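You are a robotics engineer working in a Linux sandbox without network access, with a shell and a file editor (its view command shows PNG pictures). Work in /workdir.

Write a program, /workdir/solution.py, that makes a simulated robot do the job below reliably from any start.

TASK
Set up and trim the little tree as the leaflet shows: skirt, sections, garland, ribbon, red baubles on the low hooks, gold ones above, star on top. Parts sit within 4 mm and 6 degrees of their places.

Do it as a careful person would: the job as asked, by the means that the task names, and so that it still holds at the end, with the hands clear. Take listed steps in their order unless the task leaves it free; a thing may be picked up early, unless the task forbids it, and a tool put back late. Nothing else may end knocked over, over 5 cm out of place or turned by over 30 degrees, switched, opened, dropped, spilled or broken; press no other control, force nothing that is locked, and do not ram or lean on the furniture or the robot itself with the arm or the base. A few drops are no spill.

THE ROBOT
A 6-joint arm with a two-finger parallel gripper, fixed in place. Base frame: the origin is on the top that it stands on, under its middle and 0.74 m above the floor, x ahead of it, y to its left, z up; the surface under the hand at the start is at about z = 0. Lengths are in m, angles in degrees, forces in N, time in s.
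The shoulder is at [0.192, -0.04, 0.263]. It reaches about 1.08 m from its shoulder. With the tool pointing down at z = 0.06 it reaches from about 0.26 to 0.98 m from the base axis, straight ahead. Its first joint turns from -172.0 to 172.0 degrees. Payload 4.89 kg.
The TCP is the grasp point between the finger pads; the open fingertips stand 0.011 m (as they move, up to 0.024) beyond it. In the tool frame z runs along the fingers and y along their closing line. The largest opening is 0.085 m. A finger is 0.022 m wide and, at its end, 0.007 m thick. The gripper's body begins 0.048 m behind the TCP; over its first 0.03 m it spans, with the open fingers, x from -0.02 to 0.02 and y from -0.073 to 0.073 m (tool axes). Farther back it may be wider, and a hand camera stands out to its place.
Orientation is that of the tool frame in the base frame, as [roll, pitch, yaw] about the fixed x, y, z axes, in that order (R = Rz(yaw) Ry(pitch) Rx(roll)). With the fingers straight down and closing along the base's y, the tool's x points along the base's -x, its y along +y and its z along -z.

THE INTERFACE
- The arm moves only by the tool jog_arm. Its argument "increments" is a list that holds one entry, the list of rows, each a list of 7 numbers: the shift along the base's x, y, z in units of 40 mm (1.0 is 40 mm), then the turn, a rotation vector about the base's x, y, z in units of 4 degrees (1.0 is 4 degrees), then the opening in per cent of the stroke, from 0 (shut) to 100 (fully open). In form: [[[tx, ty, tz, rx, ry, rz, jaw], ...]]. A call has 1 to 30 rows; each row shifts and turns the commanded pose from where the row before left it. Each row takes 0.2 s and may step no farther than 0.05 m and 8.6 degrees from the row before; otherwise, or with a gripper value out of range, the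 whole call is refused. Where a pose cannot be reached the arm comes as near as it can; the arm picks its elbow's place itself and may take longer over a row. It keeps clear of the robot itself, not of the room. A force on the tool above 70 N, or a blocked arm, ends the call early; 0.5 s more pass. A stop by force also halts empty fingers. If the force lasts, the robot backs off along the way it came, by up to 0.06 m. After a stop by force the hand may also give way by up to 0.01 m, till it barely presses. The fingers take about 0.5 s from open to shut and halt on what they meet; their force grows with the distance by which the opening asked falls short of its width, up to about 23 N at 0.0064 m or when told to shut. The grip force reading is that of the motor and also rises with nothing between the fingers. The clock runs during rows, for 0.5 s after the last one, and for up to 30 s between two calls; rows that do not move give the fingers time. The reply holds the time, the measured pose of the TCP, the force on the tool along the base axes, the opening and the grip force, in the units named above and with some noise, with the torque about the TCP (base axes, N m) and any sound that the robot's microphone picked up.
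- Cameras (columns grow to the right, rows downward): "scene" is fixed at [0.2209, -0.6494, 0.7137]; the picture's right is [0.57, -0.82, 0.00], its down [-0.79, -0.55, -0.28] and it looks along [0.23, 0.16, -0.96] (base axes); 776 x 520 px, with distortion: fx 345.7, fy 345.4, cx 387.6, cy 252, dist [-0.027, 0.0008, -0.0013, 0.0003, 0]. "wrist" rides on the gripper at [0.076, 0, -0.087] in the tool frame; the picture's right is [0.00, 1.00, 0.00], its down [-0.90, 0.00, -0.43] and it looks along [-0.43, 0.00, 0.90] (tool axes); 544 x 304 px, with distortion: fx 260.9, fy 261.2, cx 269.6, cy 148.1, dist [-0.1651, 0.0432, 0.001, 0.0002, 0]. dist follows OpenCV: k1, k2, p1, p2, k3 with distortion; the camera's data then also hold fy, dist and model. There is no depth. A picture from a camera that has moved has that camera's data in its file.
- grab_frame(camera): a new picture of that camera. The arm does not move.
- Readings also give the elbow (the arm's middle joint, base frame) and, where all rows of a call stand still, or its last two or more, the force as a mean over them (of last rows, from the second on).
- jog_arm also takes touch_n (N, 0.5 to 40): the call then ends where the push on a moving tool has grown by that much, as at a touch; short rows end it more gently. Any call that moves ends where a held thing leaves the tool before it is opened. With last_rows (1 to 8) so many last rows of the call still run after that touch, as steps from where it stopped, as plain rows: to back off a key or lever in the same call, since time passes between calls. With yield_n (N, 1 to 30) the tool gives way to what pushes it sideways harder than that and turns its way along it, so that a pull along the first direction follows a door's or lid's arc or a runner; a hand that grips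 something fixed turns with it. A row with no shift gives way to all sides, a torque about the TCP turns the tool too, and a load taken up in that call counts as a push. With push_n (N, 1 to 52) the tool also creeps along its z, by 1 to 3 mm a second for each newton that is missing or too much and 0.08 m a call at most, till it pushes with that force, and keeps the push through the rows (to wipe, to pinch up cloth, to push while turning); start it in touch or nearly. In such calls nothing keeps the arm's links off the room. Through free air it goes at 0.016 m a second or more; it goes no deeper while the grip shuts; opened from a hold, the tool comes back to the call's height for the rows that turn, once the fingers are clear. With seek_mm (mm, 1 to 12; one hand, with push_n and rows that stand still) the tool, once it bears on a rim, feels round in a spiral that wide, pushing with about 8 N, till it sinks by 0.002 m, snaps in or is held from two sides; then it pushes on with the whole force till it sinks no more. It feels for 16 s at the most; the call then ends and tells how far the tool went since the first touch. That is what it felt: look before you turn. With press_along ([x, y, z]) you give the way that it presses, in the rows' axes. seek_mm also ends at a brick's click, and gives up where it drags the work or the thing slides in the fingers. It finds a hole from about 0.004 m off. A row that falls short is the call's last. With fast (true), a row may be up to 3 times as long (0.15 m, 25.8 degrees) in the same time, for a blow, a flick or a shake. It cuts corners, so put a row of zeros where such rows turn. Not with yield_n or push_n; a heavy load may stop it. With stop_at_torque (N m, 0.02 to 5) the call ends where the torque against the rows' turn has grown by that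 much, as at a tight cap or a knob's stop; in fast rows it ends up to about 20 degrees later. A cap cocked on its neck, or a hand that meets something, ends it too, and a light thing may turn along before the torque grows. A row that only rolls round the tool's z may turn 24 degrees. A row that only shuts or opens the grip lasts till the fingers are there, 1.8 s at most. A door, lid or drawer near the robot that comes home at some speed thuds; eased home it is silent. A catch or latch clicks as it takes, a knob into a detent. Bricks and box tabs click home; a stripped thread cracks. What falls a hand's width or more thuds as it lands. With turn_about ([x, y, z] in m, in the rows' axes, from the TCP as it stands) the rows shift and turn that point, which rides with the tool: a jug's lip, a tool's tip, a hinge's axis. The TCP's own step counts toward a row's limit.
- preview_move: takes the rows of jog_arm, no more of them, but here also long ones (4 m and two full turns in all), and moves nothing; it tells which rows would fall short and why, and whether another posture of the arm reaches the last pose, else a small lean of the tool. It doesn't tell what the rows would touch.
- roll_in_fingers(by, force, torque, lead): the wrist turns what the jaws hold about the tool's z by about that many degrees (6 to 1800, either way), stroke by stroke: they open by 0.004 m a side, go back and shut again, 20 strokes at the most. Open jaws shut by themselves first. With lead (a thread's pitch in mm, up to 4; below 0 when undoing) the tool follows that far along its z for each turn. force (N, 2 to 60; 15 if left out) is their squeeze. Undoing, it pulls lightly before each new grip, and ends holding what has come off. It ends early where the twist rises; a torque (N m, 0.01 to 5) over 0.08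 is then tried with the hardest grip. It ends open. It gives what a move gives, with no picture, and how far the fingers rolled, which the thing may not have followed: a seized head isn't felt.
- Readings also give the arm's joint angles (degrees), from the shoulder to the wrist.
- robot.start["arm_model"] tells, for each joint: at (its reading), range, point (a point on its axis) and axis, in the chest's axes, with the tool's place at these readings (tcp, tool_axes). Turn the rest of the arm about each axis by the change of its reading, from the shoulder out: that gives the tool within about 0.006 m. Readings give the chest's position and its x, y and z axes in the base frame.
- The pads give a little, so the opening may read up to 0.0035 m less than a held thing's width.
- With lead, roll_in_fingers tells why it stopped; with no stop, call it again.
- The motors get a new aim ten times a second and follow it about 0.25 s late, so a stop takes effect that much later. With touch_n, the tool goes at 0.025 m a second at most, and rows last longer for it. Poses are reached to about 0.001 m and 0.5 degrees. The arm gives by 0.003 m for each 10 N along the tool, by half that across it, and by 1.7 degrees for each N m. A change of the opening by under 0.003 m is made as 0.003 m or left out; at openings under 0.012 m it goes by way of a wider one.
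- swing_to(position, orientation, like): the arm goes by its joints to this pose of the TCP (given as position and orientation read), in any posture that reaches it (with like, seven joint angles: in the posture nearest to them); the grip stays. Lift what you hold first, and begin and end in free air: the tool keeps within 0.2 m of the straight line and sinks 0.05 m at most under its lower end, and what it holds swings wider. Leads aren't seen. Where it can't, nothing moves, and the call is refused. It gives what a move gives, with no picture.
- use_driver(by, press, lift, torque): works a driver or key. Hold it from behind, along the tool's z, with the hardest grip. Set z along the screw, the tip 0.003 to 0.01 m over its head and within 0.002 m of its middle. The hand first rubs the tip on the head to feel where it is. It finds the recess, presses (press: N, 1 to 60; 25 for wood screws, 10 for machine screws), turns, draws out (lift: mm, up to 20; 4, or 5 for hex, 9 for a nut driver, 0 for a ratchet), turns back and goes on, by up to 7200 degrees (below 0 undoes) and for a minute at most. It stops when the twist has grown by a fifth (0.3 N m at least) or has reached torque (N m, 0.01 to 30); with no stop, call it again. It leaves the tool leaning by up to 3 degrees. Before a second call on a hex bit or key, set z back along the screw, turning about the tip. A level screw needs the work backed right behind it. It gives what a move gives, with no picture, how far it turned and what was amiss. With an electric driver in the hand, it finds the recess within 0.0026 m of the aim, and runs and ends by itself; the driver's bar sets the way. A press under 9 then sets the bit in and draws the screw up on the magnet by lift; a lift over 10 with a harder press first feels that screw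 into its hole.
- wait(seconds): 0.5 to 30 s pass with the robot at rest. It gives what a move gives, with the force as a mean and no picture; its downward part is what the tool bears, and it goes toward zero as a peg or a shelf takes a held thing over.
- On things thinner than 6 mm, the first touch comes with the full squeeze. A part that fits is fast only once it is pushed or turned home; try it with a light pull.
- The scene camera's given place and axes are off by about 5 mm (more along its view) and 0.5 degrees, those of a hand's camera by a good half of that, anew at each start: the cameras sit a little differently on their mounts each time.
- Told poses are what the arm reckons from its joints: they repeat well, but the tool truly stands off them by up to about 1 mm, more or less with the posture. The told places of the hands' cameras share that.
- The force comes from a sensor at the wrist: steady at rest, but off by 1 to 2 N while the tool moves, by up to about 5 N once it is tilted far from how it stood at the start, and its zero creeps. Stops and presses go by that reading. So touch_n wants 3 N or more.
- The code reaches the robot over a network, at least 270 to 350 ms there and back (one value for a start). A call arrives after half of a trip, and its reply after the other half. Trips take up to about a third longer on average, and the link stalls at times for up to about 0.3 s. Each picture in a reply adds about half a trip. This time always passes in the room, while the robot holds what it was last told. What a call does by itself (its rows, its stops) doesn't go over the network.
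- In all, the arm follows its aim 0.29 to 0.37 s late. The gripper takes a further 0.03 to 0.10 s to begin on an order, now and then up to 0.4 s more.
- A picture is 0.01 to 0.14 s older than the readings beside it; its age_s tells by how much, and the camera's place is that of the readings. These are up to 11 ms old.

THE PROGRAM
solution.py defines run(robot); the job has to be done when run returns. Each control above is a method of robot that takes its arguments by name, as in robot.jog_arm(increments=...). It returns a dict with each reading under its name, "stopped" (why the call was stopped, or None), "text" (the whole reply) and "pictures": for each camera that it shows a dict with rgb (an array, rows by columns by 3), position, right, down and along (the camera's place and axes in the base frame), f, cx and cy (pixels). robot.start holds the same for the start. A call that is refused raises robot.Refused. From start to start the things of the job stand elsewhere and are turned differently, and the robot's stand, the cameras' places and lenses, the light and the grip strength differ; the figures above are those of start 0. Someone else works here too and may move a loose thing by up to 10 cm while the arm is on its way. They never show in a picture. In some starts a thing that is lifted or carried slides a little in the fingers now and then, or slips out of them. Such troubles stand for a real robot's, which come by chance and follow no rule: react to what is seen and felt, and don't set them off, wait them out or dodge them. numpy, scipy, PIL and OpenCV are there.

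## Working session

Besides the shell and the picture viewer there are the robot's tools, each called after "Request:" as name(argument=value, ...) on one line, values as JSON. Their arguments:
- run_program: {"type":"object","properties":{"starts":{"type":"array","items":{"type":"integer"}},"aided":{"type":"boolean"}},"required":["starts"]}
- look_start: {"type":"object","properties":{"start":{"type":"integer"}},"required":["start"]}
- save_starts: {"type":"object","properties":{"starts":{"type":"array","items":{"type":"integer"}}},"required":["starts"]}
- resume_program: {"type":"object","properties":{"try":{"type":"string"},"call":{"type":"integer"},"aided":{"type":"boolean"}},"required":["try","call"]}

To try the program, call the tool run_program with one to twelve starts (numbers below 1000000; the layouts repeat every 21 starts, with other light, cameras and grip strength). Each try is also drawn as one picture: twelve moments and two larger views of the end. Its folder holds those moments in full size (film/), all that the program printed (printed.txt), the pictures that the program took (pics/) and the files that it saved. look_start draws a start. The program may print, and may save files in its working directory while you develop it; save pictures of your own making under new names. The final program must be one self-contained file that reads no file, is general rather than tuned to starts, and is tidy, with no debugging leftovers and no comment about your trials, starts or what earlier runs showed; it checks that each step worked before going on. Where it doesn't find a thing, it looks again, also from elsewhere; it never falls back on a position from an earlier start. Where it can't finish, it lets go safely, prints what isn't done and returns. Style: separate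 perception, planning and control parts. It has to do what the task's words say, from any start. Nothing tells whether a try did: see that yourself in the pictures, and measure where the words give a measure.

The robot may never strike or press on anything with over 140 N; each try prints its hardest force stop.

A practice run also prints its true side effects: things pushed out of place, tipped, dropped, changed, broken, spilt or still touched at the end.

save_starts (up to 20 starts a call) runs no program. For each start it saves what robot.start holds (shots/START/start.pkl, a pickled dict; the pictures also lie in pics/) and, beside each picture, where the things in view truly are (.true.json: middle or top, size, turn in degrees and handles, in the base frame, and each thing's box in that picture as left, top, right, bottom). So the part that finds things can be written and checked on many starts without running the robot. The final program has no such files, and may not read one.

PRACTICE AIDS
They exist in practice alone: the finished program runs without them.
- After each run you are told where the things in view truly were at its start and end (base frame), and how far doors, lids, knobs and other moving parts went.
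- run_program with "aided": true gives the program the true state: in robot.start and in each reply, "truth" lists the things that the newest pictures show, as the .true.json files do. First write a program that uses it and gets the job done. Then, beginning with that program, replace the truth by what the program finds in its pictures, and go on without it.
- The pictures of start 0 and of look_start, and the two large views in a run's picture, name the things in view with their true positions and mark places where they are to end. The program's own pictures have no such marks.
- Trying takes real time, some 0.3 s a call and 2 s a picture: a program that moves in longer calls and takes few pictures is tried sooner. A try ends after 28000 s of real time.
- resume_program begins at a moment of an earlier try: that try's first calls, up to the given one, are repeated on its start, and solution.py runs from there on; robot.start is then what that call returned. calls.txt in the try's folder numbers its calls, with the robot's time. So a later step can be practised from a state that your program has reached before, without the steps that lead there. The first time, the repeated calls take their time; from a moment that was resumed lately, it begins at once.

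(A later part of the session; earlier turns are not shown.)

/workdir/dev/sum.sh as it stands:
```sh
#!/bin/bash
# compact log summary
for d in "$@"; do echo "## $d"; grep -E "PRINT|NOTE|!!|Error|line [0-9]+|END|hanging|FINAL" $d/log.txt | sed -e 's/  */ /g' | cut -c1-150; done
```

```bash
cd /workdir && dev/sum.sh runs/028* | grep -v "fix star !!NO\|fix gold !!NO 0.2"
```

```text
## runs/028_start30
NOTE drops ['red', 'gold', 'star']
NOTE drop gold bauble 3 0.22 [ 0.1782 -0.2952 0.0592] tree [ 0.2919 -0.492 ]
NOTE slip at [ 0.1869 -0.2905 0.0915] from [ 0.1537 -0.2762 0.0053]
PRINT Trouble: the gold bauble 3 slipped out of the fingers.
PRINT Trouble: there is no place to look from.
PRINT Trouble: there is no place to look from.
PRINT Trouble: there is no place to look from.
PRINT Trouble: there is no place to look from.
PRINT Trouble: there is no place to look from.
PRINT Trouble: there is no place to look from.
PRINT Trouble: there is no place to look from.
PRINT Trouble: there is no place to look from.
PRINT Trouble: there is no place to look from.
PRINT Trouble: there is no place to look from.
PRINT Trouble: there is no place to look from.
PRINT Trouble: there is no place to look from.
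PRINT Trouble: there is no place to look from.
PRINT Trouble: there is no place to look from.
PRINT Giving up: the same step keeps failing.
PRINT Not in place: gold bauble 2, gold bauble 3, gold bauble 4, star.
FINAL bauble tilts [1, 1, 1, 1, 1]
END t 875.9 cpu 90
## runs/028_start35
NOTE drops ['red', 'gold', 'star']
NOTE push ribbon 3.1
NOTE push ribbon 2.5
NOTE drop red bauble 2 0.24 [ 0.2504 -0.3525 0.2237] tree [ 0.2868 -0.516 ]
NOTE slip at [ 0.246 -0.3506 0.2566] from [ 0.2622 -0.3541 0.0057]
PRINT Trouble: the red bauble 2 slipped out of the fingers.
PRINT Trouble: there is no place to look from.
PRINT Trouble: there is no place to look from.
PRINT Trouble: there is no place to look from.
PRINT Trouble: there is no place to look from.
PRINT Trouble: there is no place to look from.
PRINT Trouble: there is no place to look from.
PRINT Trouble: there is no place to look from.
PRINT Trouble: there is no place to look from.
PRINT Trouble: there is no place to look from.
PRINT Trouble: there is no place to look from.
PRINT Trouble: there is no place to look from.
PRINT Trouble: there is no place to look from.
PRINT Trouble: there is no place to look from.
PRINT Trouble: there is no place to look from.
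PRINT Trouble: there is no place to look from.
PRINT Giving up: the same step keeps failing.
PRINT Not in place: red bauble 1, red bauble 2, red bauble 3, red bauble 4, gold bauble 1, gold bauble 2, gold bauble 3, gold bauble 4, star.
FINAL bauble tilts []
END t 605.3 cpu 63
## runs/028_start37
NOTE drops ['red', 'gold', 'star']
NOTE push garland 2.0
NOTE drop red bauble 3 0.16 [ 0.2728 -0.2522 0.196 ] tree [ 0.3528 -0.4744]
NOTE slip at [ 0.285 -0.2474 0.2256] from [ 0.2385 -0.2614 0.0054]
PRINT Trouble: the red bauble 3 slipped out of the fingers.
PRINT Trouble: there is no place to look from.
PRINT Trouble: there is no place to look from.
PRINT Trouble: there is no place to look from.
PRINT Trouble: there is no place to look from.
PRINT Trouble: there is no place to look from.
PRINT Trouble: there is no place to look from.
PRINT Trouble: there is no place to look from.
PRINT Trouble: there is no place to look from.
PRINT Trouble: there is no place to look from.
PRINT Trouble: there is no place to look from.
PRINT Trouble: there is no place to look from.
PRINT Trouble: there is no place to look from.
PRINT Trouble: there is no place to look from.
PRINT Trouble: there is no place to look from.
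PRINT Trouble: there is no place to look from.
PRINT Giving up: the same step keeps failing.
PRINT Not in place: red bauble 1, red bauble 2, red bauble 3, red bauble 4, gold bauble 1, gold bauble 2, gold bauble 3, gold bauble 4, star.
FINAL bauble tilts []
END t 631.3 cpu 62
## runs/028_start38
NOTE drops ['red', 'gold', 'star']
NOTE push ribbon 3.6
NOTE drop red bauble 3 0.37 [ 0.3037 -0.3072 0.0404] tree [ 0.3756 -0.5139]
NOTE slip at [ 0.3151 -0.3019 0.0712] from [ 0.2425 -0.3376 0.005 ]
PRINT Trouble: the red bauble 3 slipped out of the fingers.
PRINT Trouble: there is no place to look from.
PRINT Trouble: there is no place to look from.
PRINT Trouble: there is no place to look from.
PRINT Trouble: there is no place to look from.
PRINT Trouble: there is no place to look from.
PRINT Trouble: there is no place to look from.
PRINT Trouble: there is no place to look from.
PRINT Trouble: there is no place to look from.
PRINT Trouble: there is no place to look from.
PRINT Trouble: there is no place to look from.
PRINT Trouble: there is no place to look from.
PRINT Trouble: there is no place to look from.
PRINT Trouble: there is no place to look from.
PRINT Trouble: there is no place to look from.
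PRINT Trouble: there is no place to look from.
PRINT Giving up: the same step keeps failing.
PRINT Not in place: red bauble 1, red bauble 2, red bauble 3, red bauble 4, gold bauble 1, gold bauble 2, gold bauble 3, gold bauble 4, star.
FINAL bauble tilts []
END t 656.7 cpu 61
```

```bash
cd /workdir; wc -l src/*.py; cat src/50_worker.py
```

```text
    18 src/00_head.py
   252 src/10_geom.py
   229 src/20_view.py
    79 src/22_outlines.py
   198 src/24_find.py
    37 src/26_leaflet.py
   149 src/28_scene.py
   288 src/30_plan.py
   266 src/35_grips.py
    96 src/40_arm.py
   271 src/50_worker.py
   216 src/55_job.py
  2099 total


class Worker:
    """Moves the hand among the things of the scene, looks at them, and takes and carries them."""

    def __init__(self, robot):
        self.arm = Arm(robot)
        self.scene = Scene()
        self.camera = Camera()
        self.ground = 0.0      # nothing is planned below this height
        self.carried = None    # the part in the hand
        self.planned = self.grip = None    # how it was to be gripped, and how it is
        self.origin = None     # where it rested before
        self.spent = set()     # pairs of part and grip that have failed

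    # --- Moving ---

    def obstacles(self, *without):
        parts = [part for part in self.scene.parts.values() if part is not self.carried and part not in without]
        return Obstacles(parts, self.scene.tray, self.scene.leaflet, self.ground)

    @property
    def load(self):
        return self.carried and load_spheres(self.carried.kind, self.grip.held)

    def check_hold(self):
        """Raises a failure if the carried part has left the fingers."""
        part = self.carried
        if part and self.arm.gap < EMPTY_GAP:
            part.frame, part.astray, self.carried = upright((self.arm.pose @ self.grip.held).p * [1, 1, 0]), True, None
            raise Failure(f"the {part.name} slipped out of the fingers")

    def go(self, way, step=0.04, angle=7.5):
        """Runs along a way through free air, and checks that the hand and its load have arrived."""
        arm = self.arm
        arrived = arm.follow(way, step, angle)
        if not arrived or np.linalg.norm(arm.pose.p - way[-1].p) > 0.0012:
            arm.rest()
        arm.reckon()
        self.check_hold()
        if not arrived or np.linalg.norm(arm.pose.p - way[-1].p) > 0.003:
            raise Failure("the hand was held up on its way")

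    def feel(self, pose, force, step=0.0015):
        """Creeps to a pose. If it meets something, tells how far short of the pose the hand is then."""
        met = self.arm.feel(pose, force, step)
        self.check_hold()
        short = float(np.linalg.norm(self.arm.pose.p - pose.p))
        return short if met or short > 0.003 else 0.0

    def way_to(self, goal, then=()):
        """A clear way that the robot agrees to, with the poses that are to follow it; None if there is none."""
        gap = self.arm.gap if self.carried else max(self.arm.gap, self.arm.opening)
        ways = clear_ways(self.arm.pose, goal, gap, self.obstacles(), self.load)
        return next((way for way in islice(ways, 5) if self.arm.can_follow(way, then)), None)

    def withdraw(self):
        """Takes the hand a little away from whatever it is near."""
        self.arm.reckon()
        pose = self.arm.pose
        ways = [straight(pose, end, 0.005) for end in (pose.raised(0.04), pose.backed(0.04), pose.backed(0.03).raised(0.02))]
        best = max(ways, key=lambda way: np.minimum(clearances(way, self.arm.gap, self.obstacles(), self.load, True), 0.01).mean())
        self.feel(best[-1], 10, 0.005)
        self.arm.reckon()

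    def push(self, point, direction, distance):
        """Pushes a light thing, by about this distance, with the side of the shut fingers till they are at the point."""
        self.arm.opening = 0.0
        for stroke in pushing_ways(point, direction, distance + 0.008, self.obstacles()):
            way = self.way_to(stroke[0], stroke[1:])
            if way:
                self.go(way)
                if not self.feel(stroke[-2], 5, 0.003):
                    self.feel(stroke[-1], 6, 0.0007)
                return self.go(stroke[-2::-1], 0.006, 5)
        raise Failure("there is no room to push")

    # --- Looking ---

    def look(self):
        return View(self.arm.picture(), self.arm.pose, self.arm.gap, self.camera)

    def look_from(self, poses):
        way = next(filter(None, map(self.way_to, poses[:24:3])), None)
        if way is None:
            raise Failure("there is no place to look from")
        self.go(way)
        return self.look()

    def look_at(self, target, distance, yaw=0.0, lean=FROM_ABOVE, keep_yaw=False):
        loose_yaw = None if keep_yaw else self.arm.pose.yaw
        return self.look_from(viewing_poses(np.array(target), distance, yaw, lean, self.obstacles(), loose_yaw))

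    def look_round(self, part, distance, count):
        """Slanting views of a loose part from different sides."""
        poses, views = slanting_poses(part.middle, distance, self.arm.pose.yaw, self.obstacles(), self.obstacles(part)), []
        while len(views) < count:
            views.append(self.look_from(poses))
            poses = [pose for pose in poses if np.linalg.norm(pose(CAMERA_AT) - views[-1].eye.p) > 0.6 * distance]
        return views

    def overview(self, yaw, x=0.33):
        return [self.look_at([x, y, 0], 0.48, yaw, -10, True) for y in (-0.8, -0.45, -0.1)]

    def survey(self):
        """Finds the leaflet and the kit from high up, and calibrates the camera on the stand."""
        scene, stand = self.scene, self.scene.parts["stand"]
        self.go([self.arm.pose.raised(max(0.0, 0.37 - self.arm.pose.p[2]))])
        self.ground = LEAFLET_HEIGHT * np.cos(np.radians(LEAFLET_LEAN)) - 0.02
        for yaw, x in ((180, 0.33), (90, 0.25), (-90, 0.4)):
            views = self.overview(yaw, x)
            if scene.spot_kit(views):
                break
        for sideways in ((-0.55, -0.75), (-0.9, -0.7, -0.5), (-0.6, -0.4, -0.2)):
            scene.leaflet = scene.leaflet or find_leaflet([self.look_at([0.05, y, 0.08], 0.5, 0, 15, True) for y in sideways])
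        if scene.leaflet is None or any(part.frame is None for part in scene.parts.values()):
            raise Failure("the leaflet or some of the kit is not to be seen")
        self.ground = 0.0
        for _ in range(3):
            close = [self.look_at(stand.frame.p, 0.25, yaw, 0, True) for yaw in (0, 90, 180, -120)]
            if calibrate([(stand, close)] + [(part, views) for part in scene.of_kind("skirt", "garland")]) > LEAST_SHARE["stand"]:
                stand.fitted = True
                scene.spot_kit(views)
                return
            self.locate(stand)
        raise Failure("the stand cannot be measured")

    def locate(self, part):
        """Measures a loose part from close by. Where it is no longer in its place, it is sought further afield."""
        for _ in range(4):
            before = part.middle
            if not self.sight(part):
                self.search(part)
            elif np.linalg.norm(part.middle - before) < 0.02:
                return
        raise Failure(f"the {part.name} cannot be made out")

    def sight(self, part):
        """Looks for a loose part about where it was. Tells whether it was found."""
        scene, before = self.scene, part.middle
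        distance = 0.17 if part.kind in TRINKETS else 0.2 + 1.1 * part.shape.radius
        if part.seat is not None:
            if not scene.spot_tray([self.look_at(scene.tray.p, 0.26)], scene.tray.p, 0.13):
                return False
            if not part.astray or np.linalg.norm(part.middle - before) > 0.005:
                return True
        elif not part.astray:
            if part.kind in TRINKETS or scene.spot_level(part, [self.look_at(part.frame.p, distance)], before, 0.13):
                return True
        views = self.look_round(part, distance, 3)
        if part.seat is not None and scene.refine(part, views):
            return True
        part.seat = None
        return scene.spot_fallen(part, views, before, 0.13, closely=True)

    def search(self, part):
        """Seeks a loose part, or the tray that it is in: round its last place, under the tree and all over the table."""
        scene, foot = self.scene, self.scene.parts["stand"].frame.p

        def spot(views, *where):
            return scene.spot_tray(views, *where) if part.seat is not None else scene.spot_fallen(part, views, *where)

        if spot(self.look_round(part, 0.38, 2), part.middle, 0.25):
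            return
        for yaw in range(0, 360, 90) if part.kind in TRINKETS else ():
            if spot([self.look_at(foot + 0.08 * heading(yaw), 0.3, yaw + side, 30) for side in (-25, 25)], foot, 0.25):
                return
        if not any(spot(self.overview(yaw), *EVERYWHERE) for yaw in (180, 90)):
            raise Failure(f"the {part.name} is not to be found")

    # --- Handling ---

    def choose_grip(self, part, grips, entries):
        """A grip with which the part can be taken, carried and set in its place, and the way to it; None if there is none."""
        obstacles = self.obstacles(part)
        grips = [grip for grip in grips if (part, grip) not in self.spent] or grips
        for _, grip in rank_grips(part, grips, entries, obstacles, 10):
            hand = part.frame @ grip.hand
            taking = [hand] + leaving_poses(part, hand)
            self.arm.opening = grip.opening
            way = self.way_to(hand.backed(APPROACH), taking)
            for entry in rank_entries(entries, grip, obstacles, hand)[:3 * bool(way)]:
                placing = placing_poses(entry, grip)
                carrying = next(clear_ways(taking[-1], placing[0], grip.width, obstacles, load_spheres(part.kind, grip.held)), None)
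                if carrying and self.arm.can_follow(way + taking + carrying, placing):
                    return grip, way
        return None

    def take(self, part, choice):
        """Grips a part, lifts it and measures how it sits in the hand."""
        if choice is None:
            raise Failure(f"there is no way to grip the {part.name}")
        arm, (grip, way) = self.arm, choice
        try:
            self.go(way)
            short = self.close_on(part, grip)
        except Failure:
            part.astray = True
            self.spent.add((part, grip))
            raise
        self.carried, self.origin = part, part.frame
        self.planned, self.grip = grip, replace(grip, hand=grip.hand.backed(short))
        leaving = leaving_poses(part, arm.aim)
        part.seat, part.hook, part.fitted = None, None, False
        self.go(leaving, 0.006)
        self.gauge()

    def close_on(self, part, grip):
        """Looks once more, goes in and shuts the fingers. Tells how far short of the planned grip they are."""
        if not self.scene.refine(part, [self.look()]):
            raise Failure(f"the {part.name} is not where it was")
        hand = part.frame @ grip.hand
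        self.go([hand.backed(0.02)], 0.02, 5)
        short = self.feel(hand, 5)
        if short > 0.005:
            raise Failure(f"the hand met something on its way to the {part.name}")
        self.arm.grip(0)
        if abs(self.arm.gap - grip.width) > 0.003 or self.arm.gap < EMPTY_GAP:
            self.arm.grip(grip.opening)
            raise Failure(f"the fingers missed the {part.name}")
        return short

    def gauge(self):
        """Measures how the carried part sits in the hand."""
        part = self.carried
        if abs(self.arm.gap - self.grip.width) > 0.006:
            raise Failure(f"the {part.name} has shifted in the fingers")
        view = self.look()
        near, far = (measure_held(view, part.kind, self.grip.held, wider) for wider in (1.0, 3.0))
        fix = far if far.hits > 2 * near.hits + 2 else near
        if convincing(fix, part.kind):
            self.grip = replace(self.grip, hand=fix.frame.inverse())

    def hand_for(self, frame):
        return frame @ self.grip.hand

    def bring(self, entries):
        """Carries the part to the start of the first of these entries that can be reached."""
        for entry in entries[:6]:
            placing = placing_poses(entry, self.grip)
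            way = self.way_to(placing[0], placing[1:])
            if way:
                self.go(way)
                self.gauge()
                return entry
        raise Failure(f"there is no way to carry the {self.carried.name}")

    def fetch(self, part, grips, entries):
        """Takes a part and brings it to the best of these entries."""
        self.take(part, self.choose_grip(part, grips, entries))
        return self.bring(rank_entries(entries, self.grip, self.obstacles(), self.arm.pose))

    def let_go(self, sink=0.0):
        """Opens the fingers and draws them back. With sink, they first loosen and let the part slide that far down."""
        part, arm = self.carried, self.arm
        self.check_hold()
        part.frame, part.astray, self.carried = arm.pose @ self.grip.held, True, None
        if sink:
            arm.grip(self.grip.width + 0.003)
            self.feel(arm.aim.raised(-sink), 5)
        arm.grip(self.grip.release)
        self.go([arm.aim.backed(self.grip.retreat)], 0.008, 5)

    def put_back(self):
        """Sets the carried part down where it was taken or, if there is no way there, under the hand."""
        above = self.origin.raised(0.03)
        way = self.way_to(self.hand_for(above)) or self.way_to(above @ self.planned.hand)
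        if way:
            self.go(way)
        self.feel(self.arm.pose.raised(-self.arm.pose.p[2]), 5)
        self.let_go()
```

```bash
cd /workdir; cat src/55_job.py src/30_plan.py
```

```text
class Job(Worker):
    """The steps of the leaflet."""
    ORDER = ("stand", "skirt", "large", "garland", "middle", "ribbon", "small", "red", "gold", "star")
    RING_SLACK = 0.002         # a ring that lies further off the trunk's axis is pushed to the middle
    HOOK_SLACK = 2.5           # a middle section that is turned further from the large one is turned back
    LEAN_SLACK = 4.5           # a bauble that leans further on its hook is hung again

    @property
    def tree(self):
        """The foot of the tree, turned like the large section."""
        return upright(self.scene.parts["stand"].frame.p * [1, 1, 0], self.scene.parts["large"].frame.yaw)

    def next_kind(self):
        return next((kind for kind in self.ORDER if not all(part.fitted for part in self.scene.of_kind(kind))), None)

    def build(self):
        """Works through the steps, taking each up again after a trouble."""
        tries, troubled = Counter(), False
        while kind := self.next_kind():
            tries[kind] += 1
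            if tries[kind] > 4 + 3 * len(self.scene.of_kind(kind)):
                raise Failure("the same step keeps failing")
            try:
                if troubled:
                    self.free_hand()
                    self.check_tree()
                self.fit(kind)
                troubled = False
            except Failure as trouble:
                print(f"Trouble: {trouble}.")
                troubled = True

    def fit(self, kind):
        part = self.scene.of_kind(kind)[0]
        if kind == "stand":
            self.survey()
        elif kind in BAUBLES:
            self.hang(kind)
        elif kind in RINGS:
            self.lay_ring(part)
        elif kind == "star":
            self.check_baubles()
            self.align_hooks()
            self.stack(part)
        else:
            self.stack(part)

    def free_hand(self):
        self.withdraw()
        if self.carried:
            self.put_back()

    def stand_back(self):
        """Leaves the hand empty and well clear of the tree."""
        with suppress(Failure):
            self.free_hand()
        if self.scene.parts["stand"].fitted:
            with suppress(Failure):
                self.look_at(self.tree(0.2 * UP), 0.45, 90, 20)

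    # --- Checks ---

    def check_tree(self):
        """Takes note if the tree has been moved."""
        if self.scene.parts["stand"].fitted and self.scene.spot_tree(self.look_at(self.tree(0.1 * UP), 0.4), 0.003):
            self.scene.spot_tree(self.look_at(self.tree(0.05 * UP), 0.25), 0.0)

    def check_place(self, part, view=None):
        """Makes sure that a part is in its place on the tree, in a view at hand or else from several sides."""
        part.fitted = (view is not None and self.scene.confirm(part, view)) or any(
            self.scene.confirm(part, self.look_at(*stance)) for stance in checking_views(part, self.tree.p))
        if not part.fitted:
            part.astray, part.hook = True, None
            raise Failure(f"the {part.name} is not in its place")

    def check_baubles(self):
        for part in sorted(self.scene.of_kind(*BAUBLES), key=lambda part: bearing(part.frame.p - self.tree.p)):
            self.check_place(part)

    def measure_hooks(self, section, view):
        """Measures how a section on the tree is turned, and with it the places of its baubles."""
        self.check_place(section, view)
        for part in self.scene.of_kind(*BAUBLES):
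            if part.fitted and TIER[part.kind] == section.kind:
                part.frame = hung_frame(section, part.hook)

    # --- Steps ---

    def bring_to_tree(self, part):
        scene, tree = self.scene, self.tree
        self.locate(part)
        if part.kind == "large":
            tree = min((upright(tree.p, yaw) for yaw in np.arange(0, 90, 10.0)),
                       key=lambda tree: trimming_cost(tree, scene.of_kind(*TRINKETS), scene.tray, scene.leaflet))
        if part.frame.on_table:
            scene.places.append(part.frame.p)
        return self.fetch(part, grips_for(part.kind), stacking_entries(part.kind, tree))

    def stack(self, part):
        """Slides a part on to the peg of the one below. Where it meets the peg's top, it is tried a little aside."""
        entry, hover = self.bring_to_tree(part), part.shape.sleeve + 0.004
        self.go([self.hand_for(entry[0])], 0.005, 5)
        for shift in [np.zeros(3), *(0.004 * heading(np.arange(0, 360, 60)))]:
            seated = self.hand_for(entry[-1]).shifted(shift)
            self.go([seated.raised(hover)], 0.005, 5)
            short = self.feel(seated.raised(-0.012), 12) - 0.012
            if -0.0055 < short < 0.013:
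                break
            self.go([Frame(self.arm.pose.p + (hover - short) * UP, seated.R)], 0.005, 5)
            if short < 0:
                raise Failure(f"there is nothing under the {part.name}")
        else:
            raise Failure(f"the {part.name} does not slide home")
        self.let_go(self.grip.sink + short * (short > 0.003))
        part.frame = upright(self.tree(part.shape.seat * UP), part.frame.yaw)
        self.check_place(part)

    def lay_ring(self, part):
        """Lays a ring round the trunk, and pushes it to the middle if it has settled aside."""
        entry = self.bring_to_tree(part)
        seated = self.hand_for(entry[-1])
        self.go([self.hand_for(entry[0]), seated.raised(0.01)], 0.01, 5)
        self.feel(seated, 4)
        self.let_go()
        part.frame = upright(self.tree(part.shape.seat * UP), part.frame.yaw)
        radius, height = RING_RIM[part.kind]
        off = self.ring_offset(part)
        for _ in range(3):
            if np.linalg.norm(off) > self.RING_SLACK:
                self.push(self.tree.p + radius * unit(off) + (part.shape.seat + height) * UP, -unit(off), np.linalg.norm(off))
                off = self.ring_offset(part)
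        if np.linalg.norm(off) > 0.0035:
            raise Failure(f"the {part.name} does not stay in the middle")
        part.fitted = True

    def ring_offset(self, part):
        """How far a ring lies off the tree's axis, as seen from opposite sides."""
        for yaws in ((0, 180), (90, -90)):
            views = [self.look_at(part.frame.p, 0.16 + part.shape.radius, yaw, 0, True) for yaw in yaws]
            if self.scene.confirm(part, *views):
                return (part.middle - self.tree.p) * [1, 1, 0]
        part.astray = True
        raise Failure(f"the {part.name} is not in its place")

    def hang(self, kind):
        """Hangs one more bauble of a kind, straight. One that cannot be taken the right way is first set down elsewhere."""
        scene, section = self.scene, self.scene.parts[TIER[kind]]
        loose = [part for part in scene.of_kind(kind) if not part.fitted]
        for part in loose:
            if part.astray:
                self.locate(part)
        free = [k for k in range(4) if k not in [part.hook for part in scene.of_kind(kind)]]
        _, part, hook = plan_hanging(loose, section, free, self.obstacles(*loose))[0]
        notch, outward = hook_notch(section, hook)
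        self.measure_hooks(section, self.look_at(notch, 0.22, bearing(outward), 5))
        self.locate(part)
        entries = hanging_entries(section, hook)
        choice = self.choose_grip(part, hanging_grips(part, entries, self.obstacles(part)), entries)
        if choice is None:
            return self.shift(part, entries)
        for _ in range(3):
            self.take(part, choice)
            lean = self.hook_on(section, hook)
            choice = abs(lean) > self.LEAN_SLACK and self.choose_grip(part, grips_for(kind), entries)
            if not choice:
                return

    def hook_on(self, section, hook):
        """Puts the carried bauble on a hook. Tells how far it leans to the side there."""
        part, hung = self.carried, hung_frame(section, hook)
        entry = self.bring(eased_entries(hanging_entries(section, hook), self.grip, self.planned, self.obstacles()))
        self.go([self.hand_for(frame) for frame in entry], 0.004)
        self.let_go()
        part.frame, part.hook = hung, hook
        view = self.look_at(*checking_views(part, self.tree.p)[0])
        self.check_place(part, view)
        return measure_lean(view, part.kind, hung)

    def shift(self, part, entries):
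        """Sets a bauble down where it can be taken for one of these entries."""
        scene = self.scene
        pockets = [scene.tray(pocket) for pocket in free_pockets([other for other in scene.in_pockets if other is not part])]
        rests = handier_entries(part, resting_entries(pockets, scene.places), entries, self.obstacles(part))
        if not rests:
            raise Failure(f"there is no way to hang the {part.name}")
        rest = self.fetch(part, spare_grips(part), rests)
        self.go([self.hand_for(rest[0])], 0.005, 5)
        self.feel(self.hand_for(rest[-1].raised(-0.008)), 4)
        self.let_go()

    def align_hooks(self):
        """Turns the middle section by one of its hooks till these stand over those of the large one."""
        large, middle = self.scene.parts["large"], self.scene.parts["middle"]
        for pushes in range(4):
            view = self.look_at(middle.frame.p, 0.36)
            for section in (large, middle):
                self.measure_hooks(section, view)
            off = wrap(middle.frame.yaw - large.frame.yaw, 90)
            if abs(off) < self.HOOK_SLACK or pushes == 3:
                return
            yaw = large.frame.yaw + 90 * round((45 - large.frame.yaw) / 90)
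            radius, direction = middle.shape.hook + 0.012, heading(yaw - 90 * np.sign(off))
            self.push(middle.frame.p + radius * heading(yaw) + 0.005 * UP - 0.0013 * direction, direction, radius * np.radians(abs(off)))


def run(robot):
    job = Job(robot)
    try:
        job.build()
    except Failure as trouble:
        print(f"Giving up: {trouble}.")
    job.stand_back()
    undone = [part.name for part in job.scene.parts.values() if not part.fitted]
    print("Not in place: " + ", ".join(undone) + "." if undone else "The tree is set up and trimmed.")

# ======================================================================================
# Planning
# ======================================================================================

FROM_ABOVE = -20.0         # the hand's lean at which the camera looks straight down
APPROACH = 0.045           # how far the hand goes straight before a grip


def solve_arm(p, R):
    """Joint angles and link points for many hand poses; NaN where a pose is out of reach."""
    z = R[:, :, 2]
    wrist = p - TOOL_LENGTH * z
    w = wrist - SHOULDER
    with np.errstate(invalid="ignore"):
        q1 = np.arctan2(w[:, 1], w[:, 0]) - np.arcsin(WRIST_OFFSET / np.hypot(w[:, 0], w[:, 1]))
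        out, side = heading(np.degrees(q1)), heading(np.degrees(q1) + 90)
        q5 = np.arccos(np.sum(z * side, 1))
        slope = np.arctan2(np.sum(z * out, 1), z[:, 2]) % (2 * np.pi) - np.pi / 2
        link = np.sin(slope)[:, None] * out + np.cos(slope)[:, None] * UP
        reach, rise = np.sum((w - WRIST_LINK * link) * out, 1), (w - WRIST_LINK * link)[:, 2]
        q3 = np.arccos((reach ** 2 + rise ** 2 - UPPER_ARM ** 2 - FOREARM ** 2) / (2 * UPPER_ARM * FOREARM))
    q2 = np.arctan2(reach, rise) - np.arctan2(FOREARM * np.sin(q3), UPPER_ARM + FOREARM * np.cos(q3))
    q6 = np.arctan2(np.sum(np.cross(-link, R[:, :, 0]) * z, 1), np.sum(-link * R[:, :, 0], 1))
    angles = np.degrees(np.stack([q1, q2, q3, q2 + q3 - slope + np.pi / 2, q5, q6], 1))
    elbow = SHOULDER + UPPER_ARM * (np.sin(q2)[:, None] * out + np.cos(q2)[:, None] * UP)
    return angles, (wrist, link, side, elbow)


def arm_spheres(wrist, link, side, elbow):
    """Spheres (poses, spheres, 4) round the wrist links, and round the forearm and upper arm."""
    def chain(a, b, r0, r1, n):
        t = np.linspace(0, 1, n)[None, :, None]
        return np.concatenate([a[:, None] * (1 - t) + b[:, None] * t,
                               np.broadcast_to(r0 + (r1 - r0) * t, (len(a), n, 1))], 2)
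    knee = wrist - WRIST_LINK * link
    near = [chain(wrist, knee - 0.02 * link, 0.044, 0.044, 4), chain(knee, knee - 0.15 * side, 0.044, 0.044, 5)]
    far = [chain(knee - 0.127 * side, elbow, 0.042, 0.052, 11),
           chain(elbow + 0.14 * side, SHOULDER + 0.14 * side, 0.074, 0.078, 9)]
    return np.concatenate(near, 1), np.concatenate(far, 1)


def mast_room(p, wrist, link, side, elbow):
    """How much further the arm keeps from the mast on its stand than the robot demands."""
    knee = wrist - WRIST_LINK * link
    end = knee - 0.127 * side
    guards = [(p, 0.16), (end + (elbow - end) / 6, 0.105), (elbow + (end - elbow) / 6, 0.091)]
    guards += [(knee - along * side, 0.076) for along in (0.0, 0.075, 0.15)]
    return np.min([np.linalg.norm(point[:, :2] - MAST, axis=1) - keep for point, keep in guards], 0)


def hand_spheres(gap):
    """Spheres in the tool frame that cover the fingers, the gripper's body and the camera."""
    g, tip = gap / 2, fingertip(gap)
    fingers, body = [], []
    for s in (-1, 1):
        for x in (-1, 1):
            fingers += [(0.0078 * x, s * (g + 0.0035), tip - 0.003 - 0.009 * k, 0.0036) for k in range(4)]
            fingers += [(0.004 * x, s * (g + 0.008), tip - back, 0.0047) for back in (0.012, 0.022, 0.032)]
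            fingers += [(0.011 * x, s * (g + 0.008), tip - 0.046, 0.0085),
                        (0.005 * x, s * (g + 0.024), tip - 0.048, 0.008)]
        joint, driver = np.array([g + 0.024, tip - 0.048]), np.array([0.061, -0.072 - 0.25 * g])
        for t in (0.33, 0.67, 1.0):
            y, z = joint + t * (driver - joint)
            body.append((0, s * y, z, 0.012))
        body += [(0, s * 0.018, -0.07, 0.022), (0, s * 0.018, -0.09, 0.025),
                 (-0.042, s * 0.008, -0.094, 0.016), (-0.042, s * 0.008, -0.11, 0.016)]
    body += [(0, 0, -z, 0.04) for z in np.arange(0.13, 0.28, 0.028)]
    body += [(0.082, 0, -0.099, 0.021), (0.055, 0, -0.115, 0.014)]
    return np.array(fingers + body)


def load_spheres(kind, held):
    """Spheres in the tool frame that cover a part in the hand."""
    return placed_spheres(part_spheres(kind), *stacked([held]))[0]


class Obstacles:
    """Distances, up to FAR, from spheres to the table, the robot's stand, the leaflet, the tray and the parts."""
    FAR = 0.05

    def __init__(self, parts, tray=None, leaflet=None, ground=0.0):
        self.ground = ground
        self.boxes = [(upright([0.013, -0.04, 0.0845]), np.array([0.1395, 0.177, 0.0185]))]
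        if tray is not None:
            self.boxes.append((tray.raised(TRAY_HALF[2]), TRAY_HALF))
        if leaflet is not None:
            sheet = leaflet @ Frame(np.zeros(3), turn([0, -LEAFLET_LEAN, 0])) @ upright([-0.02, 0, LEAFLET_HEIGHT / 2])
            self.boxes.append((sheet, np.array([0.025, LEAFLET_WIDTH / 2 + 0.015, LEAFLET_HEIGHT / 2 + 0.003])))
        self.parts = [part for part in parts if part.frame is not None]

    def clearance(self, spheres):
        """Least distance for each pose, given spheres as (poses, spheres, 4)."""
        points, radii = spheres[..., :3].reshape(-1, 3), spheres[..., 3].ravel()
        best = points[:, 2].copy()
        for frame, half in self.boxes:
            d = np.abs((points - frame.p) @ frame.R) - half
            outside = np.maximum(d, 0)
            best = np.minimum(best, np.sqrt(np.einsum("ij,ij->i", outside, outside)) + np.minimum(d.max(1), 0))
        room = np.minimum((best - radii).reshape(spheres.shape[:2]).min(1), self.FAR)
        return np.minimum.reduce([room] + [part_clearance(part, spheres) for part in self.parts])


def part_clearance(part, spheres):
    """Least distance from one part for each pose, given spheres as (poses, spheres, 4)."""
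    strokes, extras = np.array(part.shape.outline), np.array(part_extras(part.kind)).reshape(-1, 4)
    size = max(np.hypot(strokes[:, 0:4:2], strokes[:, 1:4:2]).max(), np.linalg.norm(extras[:, :3], axis=1).max(initial=0))
    offsets = spheres[..., :3] - part.frame.p
    near = np.einsum("nki,nki->nk", offsets, offsets) < (size + spheres[..., 3] + Obstacles.FAR) ** 2
    local = offsets[near] @ part.frame.R
    r, z = np.hypot(local[:, 0], local[:, 1]), local[:, 2]
    best = (pair_distances(local, extras[:, :3]) - extras[:, 3]).min(1, initial=1.0)
    for r0, z0, r1, z1, thick in strokes:
        dr, dz = r1 - r0, z1 - z0
        t = np.clip(((r - r0) * dr + (z - z0) * dz) / (dr * dr + dz * dz + 1e-12), 0, 1)
        best = np.minimum(best, np.hypot(r - r0 - t * dr, z - z0 - t * dz) - thick)
    distances = np.full(near.shape, Obstacles.FAR)
    distances[near] = best - spheres[..., 3][near]
    return distances.min(1)


def pair_distances(a, b):
    squares = np.sum(a * a, -1)[..., :, None] + np.sum(b * b, -1)[..., None, :] - 2 * a @ np.swapaxes(b, -1, -2)
    return np.sqrt(np.maximum(squares, 0))


def placed_spheres(spheres, p, R):
    centres = spheres[:, :3] @ np.swapaxes(R, 1, 2) + p[:, None]
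    return np.concatenate([centres, np.broadcast_to(spheres[:, 3:], (len(p), len(spheres), 1))], 2)


def clearances(poses, gap, obstacles, load=None, passing=False):
    """For each hand pose the least distance of robot and load from everything; -1 if out of reach.

    Poses that are only passed through may come nearer to the arm's own limits.
    """
    p, R = stacked(poses)
    angles, links = solve_arm(p, R)
    good = np.all((angles > JOINT_LOW) & (angles < JOINT_HIGH), 1) & (mast_room(p, *links) > (0.0 if passing else 0.008))
    result = np.full(len(poses), -1.0)
    if not good.any():
        return result
    p, R = p[good], R[good]
    near, far = arm_spheres(*(link[good] for link in links))
    hand = placed_spheres(np.vstack([hand_spheres(gap)] + ([] if load is None else [load])), p, R)
    column = np.broadcast_to([[*SHOULDER[:2], z, 0.075] for z in (0.12, 0.17, 0.22, 0.28)], (len(p), 4, 4))
    own = np.concatenate([far, column], 1)
    to_self = pair_distances(hand[..., :3], own[..., :3]) - hand[..., 3:] - own[:, None, :, 3]
    room = np.minimum.reduce([obstacles.clearance(hand), (hand[..., 2] - hand[..., 3]).min(1) - obstacles.ground,
                              obstacles.clearance(np.concatenate([near, far], 1)) - 0.01])
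    result[good] = np.where(to_self.min((1, 2)) > 0.015 - 0.004 * passing, room, -1)
    return result


def straight(a, b, step=0.01, angle=3.0):
    """Poses along the straight way from a (left out) to b."""
    spin_by = Rotation.from_matrix(b.R @ a.R.T).as_rotvec(degrees=True)
    n = int(np.ceil(max(np.linalg.norm(b.p - a.p) / step, np.linalg.norm(spin_by) / angle, 1)))
    t = np.arange(1, n + 1)[:, None] / n
    return [Frame(p, R @ a.R) for p, R in zip(a.p + t * (b.p - a.p), turn(t * spin_by))]


def polar(pose):
    """A hand pose as radius, azimuth, height, yaw from the azimuth, lean and roll."""
    yaw, lean, roll = hand_angles(pose)
    wrist = pose.p - TOOL_LENGTH * pose.R[:, 2] - SHOULDER
    forbidden = bearing(wrist) - np.degrees(np.arcsin(min(1, WRIST_OFFSET / np.hypot(*wrist[:2]))))
    azimuth = bearing(pose.p - SHOULDER)
    return np.array([np.hypot(*(pose.p - SHOULDER)[:2]), azimuth, pose.p[2],
                     (yaw - forbidden) % 360 + forbidden - azimuth, lean, roll])


def polar_way(nodes):
    steps = []
    for a, b in zip(nodes, nodes[1:]):
        d = np.abs(b - a)
        length = np.linalg.norm([d[0], np.radians(d[1]) * max(a[0], b[0]), d[2]])
        n = int(np.ceil(max(length / 0.012, (d[1] + d[3]) / 6, d[4] / 5, d[5] / 5)))
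        steps += [a + (b - a) * k / n for k in range(1, n + 1)]
    radius, azimuth, z, yaw, lean, roll = np.array(steps or nodes).T
    points = SHOULDER * [1, 1, 0] + radius[:, None] * heading(azimuth) + z[:, None] * UP
    return [Frame(p, R) for p, R in zip(points, hand_turns(azimuth + yaw, lean, roll))]


def candidate_ways(start, goal):
    """Nodes of ways from start to goal, the shortest first. They rise, swing wide or sidestep at their ends."""
    a, b = polar(start), polar(goal)
    heights = [0.0] + [z for z in np.arange(0.08, 0.56, 0.04) if z > min(a[2], b[2])]
    rng = np.random.default_rng(0)

    def nodes(first, last, height, radius):
        over = [first.copy(), first.copy(), last.copy(), last.copy()]
        for k, node in enumerate(over):
            node[2] = max(node[2], height)
            if radius and k in (1, 2):
                node[0] = radius
        return np.array([a, first, *over, last, b])

    def sidestep(pose):
        if rng.random() < 0.5:
            return polar(pose.backed(rng.choice([0.0, 0.0, 0.03, 0.06, 0.1])))
        return polar(pose.shifted(rng.uniform(0.02, 0.09) * heading(rng.uniform(0, 360)) + rng.uniform(0, 0.02) * UP))

    def length(way):
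        return np.linalg.norm(np.diff(way, axis=0)[:, :3] * [1, np.radians(a[0] + b[0]) / 2, 1], axis=1).sum()

    ways = [nodes(a, b, height, radius) for height in heights for radius in (0, 0.55)]
    ways += [nodes(sidestep(start), sidestep(goal), rng.choice(heights), rng.choice([0, 0, 0, 0.35, 0.42, 0.55, 0.7]))
             for _ in range(400)]
    return sorted(ways, key=length)


def clear_ways(start, goal, gap, obstacles, load=None):
    """Clear ways for the hand that go over or round things where they must: the roomy ones first, by length."""
    ends = clearances([start, goal], gap, obstacles, load, True)
    if ends[1] <= -1:
        return

    def lack(way):
        """The share of the wanted room that the way lacks. Close to its ends it may be as near to things as they are."""
        points = np.array([pose.p for pose in way])
        wanted = np.minimum(*[max(room, -0.01) - 0.002 + 0.12 * np.linalg.norm(points - end.p, axis=1)
                              for room, end in zip(ends, (start, goal))]).clip(max=0.025)
        room = clearances(way, gap, obstacles, load, True)
        return np.inf if np.any(room < np.minimum(wanted, 0)) else np.max((wanted - room) / np.maximum(wanted, 0.004))

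    narrow, least = [], np.inf
    for nodes in candidate_ways(start, goal):
        way = polar_way(nodes)[:-1] + [goal]
        angles, _ = solve_arm(*stacked([start] + way))
        if not np.all(np.abs(np.diff(angles, axis=0)) < 25) or lack(way[::4]) >= least:
            continue
        short = lack(way)
        if short <= 0:
            yield way
        elif short < least:
            narrow, least = [way] + narrow, short
    yield from narrow


def viewing_poses(target, distance, yaw, lean, obstacles, loose_yaw=None):
    """Clear hand poses from which the camera sees the target above the fingers, the best first.

    They look as nearly as they can like a hand at yaw and lean. With loose_yaw only the line of sight
    counts, and the hand rather stays near that yaw.
    """
    sight = CAMERA_AT + distance * turn([0, 6, 0]) @ CAMERA_LOOKS
    poses = [hand_pose(target, yaw + a, b) for a in np.arange(-180, 180, 15) for b in lean % 10 + np.arange(-60, 51, 10)]
    poses = [pose.shifted(-pose.R @ sight) for pose in poses]
    line_of_sight, wanted = unit(sight - CAMERA_AT), hand_pose(target, yaw, lean)

    def cost(pose):
        askew = np.degrees(np.linalg.norm((pose.R - wanted.R) @ line_of_sight))
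        return askew + (0.5 * abs(wrap(pose.yaw - yaw)) if loose_yaw is None else 0.04 * abs(wrap(pose.yaw - loose_yaw)))

    rooms = np.minimum(clearances(poses, 0.0, obstacles), clearances(poses, STROKE, obstacles))
    return sorted((pose for pose, room in zip(poses, rooms) if room > 0.022), key=cost)


def slanting_poses(target, distance, yaw, obstacles, blinds):
    """Clear hand poses that look down aslant at a target, the best first: near this yaw, and with no blinds in the way."""
    poses = viewing_poses(target, distance, yaw, FROM_ABOVE, obstacles)
    if not poses:
        return []
    lines = unit(np.array([pose(CAMERA_AT) - target for pose in poses]))
    rays = target + lines[:, None] * np.arange(0.03, 0.2, 0.01)[:, None]
    hidden = blinds.clearance(np.concatenate([rays, np.zeros_like(rays[..., :1])], -1)) < 0.012
    costs = 100 * hidden + np.abs(np.degrees(np.arccos(lines[:, 2])) - 40)
    costs += [0.05 * abs(wrap(pose.yaw - yaw)) + 0.3 * abs(hand_angles(pose)[1]) for pose in poses]
    return [poses[k] for k in np.argsort(costs)]


def checking_views(part, axis):
    """Target, distance, yaw and lean of the views in which a part on the tree can be checked."""
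    if part.kind in BAUBLES:
        outward = bearing(part.frame.p - axis)
        return [(part.frame(0.05 * UP), 0.22, outward, 30)] + [(part.middle, 0.2, outward + side, 25) for side in (25, -25)]
    if part.kind == "star":
        return [(part.middle, 0.22, part.frame.yaw + side, 30) for side in (90, 270, 60, 240)]
    if part.kind == "small":
        return [(part.frame(0.03 * UP), 0.3, yaw, 30) for yaw in (180, 90, 0, -90)]
    return [(part.frame.p, 0.2 + 1.1 * part.shape.radius, 90 * k, FROM_ABOVE + 12 * k) for k in range(4)]


def effort(a, b):
    """Roughly how far the hand has to go between two poses, in metres."""
    d = polar(b) - polar(a)
    return float(np.linalg.norm(b.p - a.p) + 0.002 * (abs(d[1] + d[3]) + abs(d[4]) + abs(d[5])))
```

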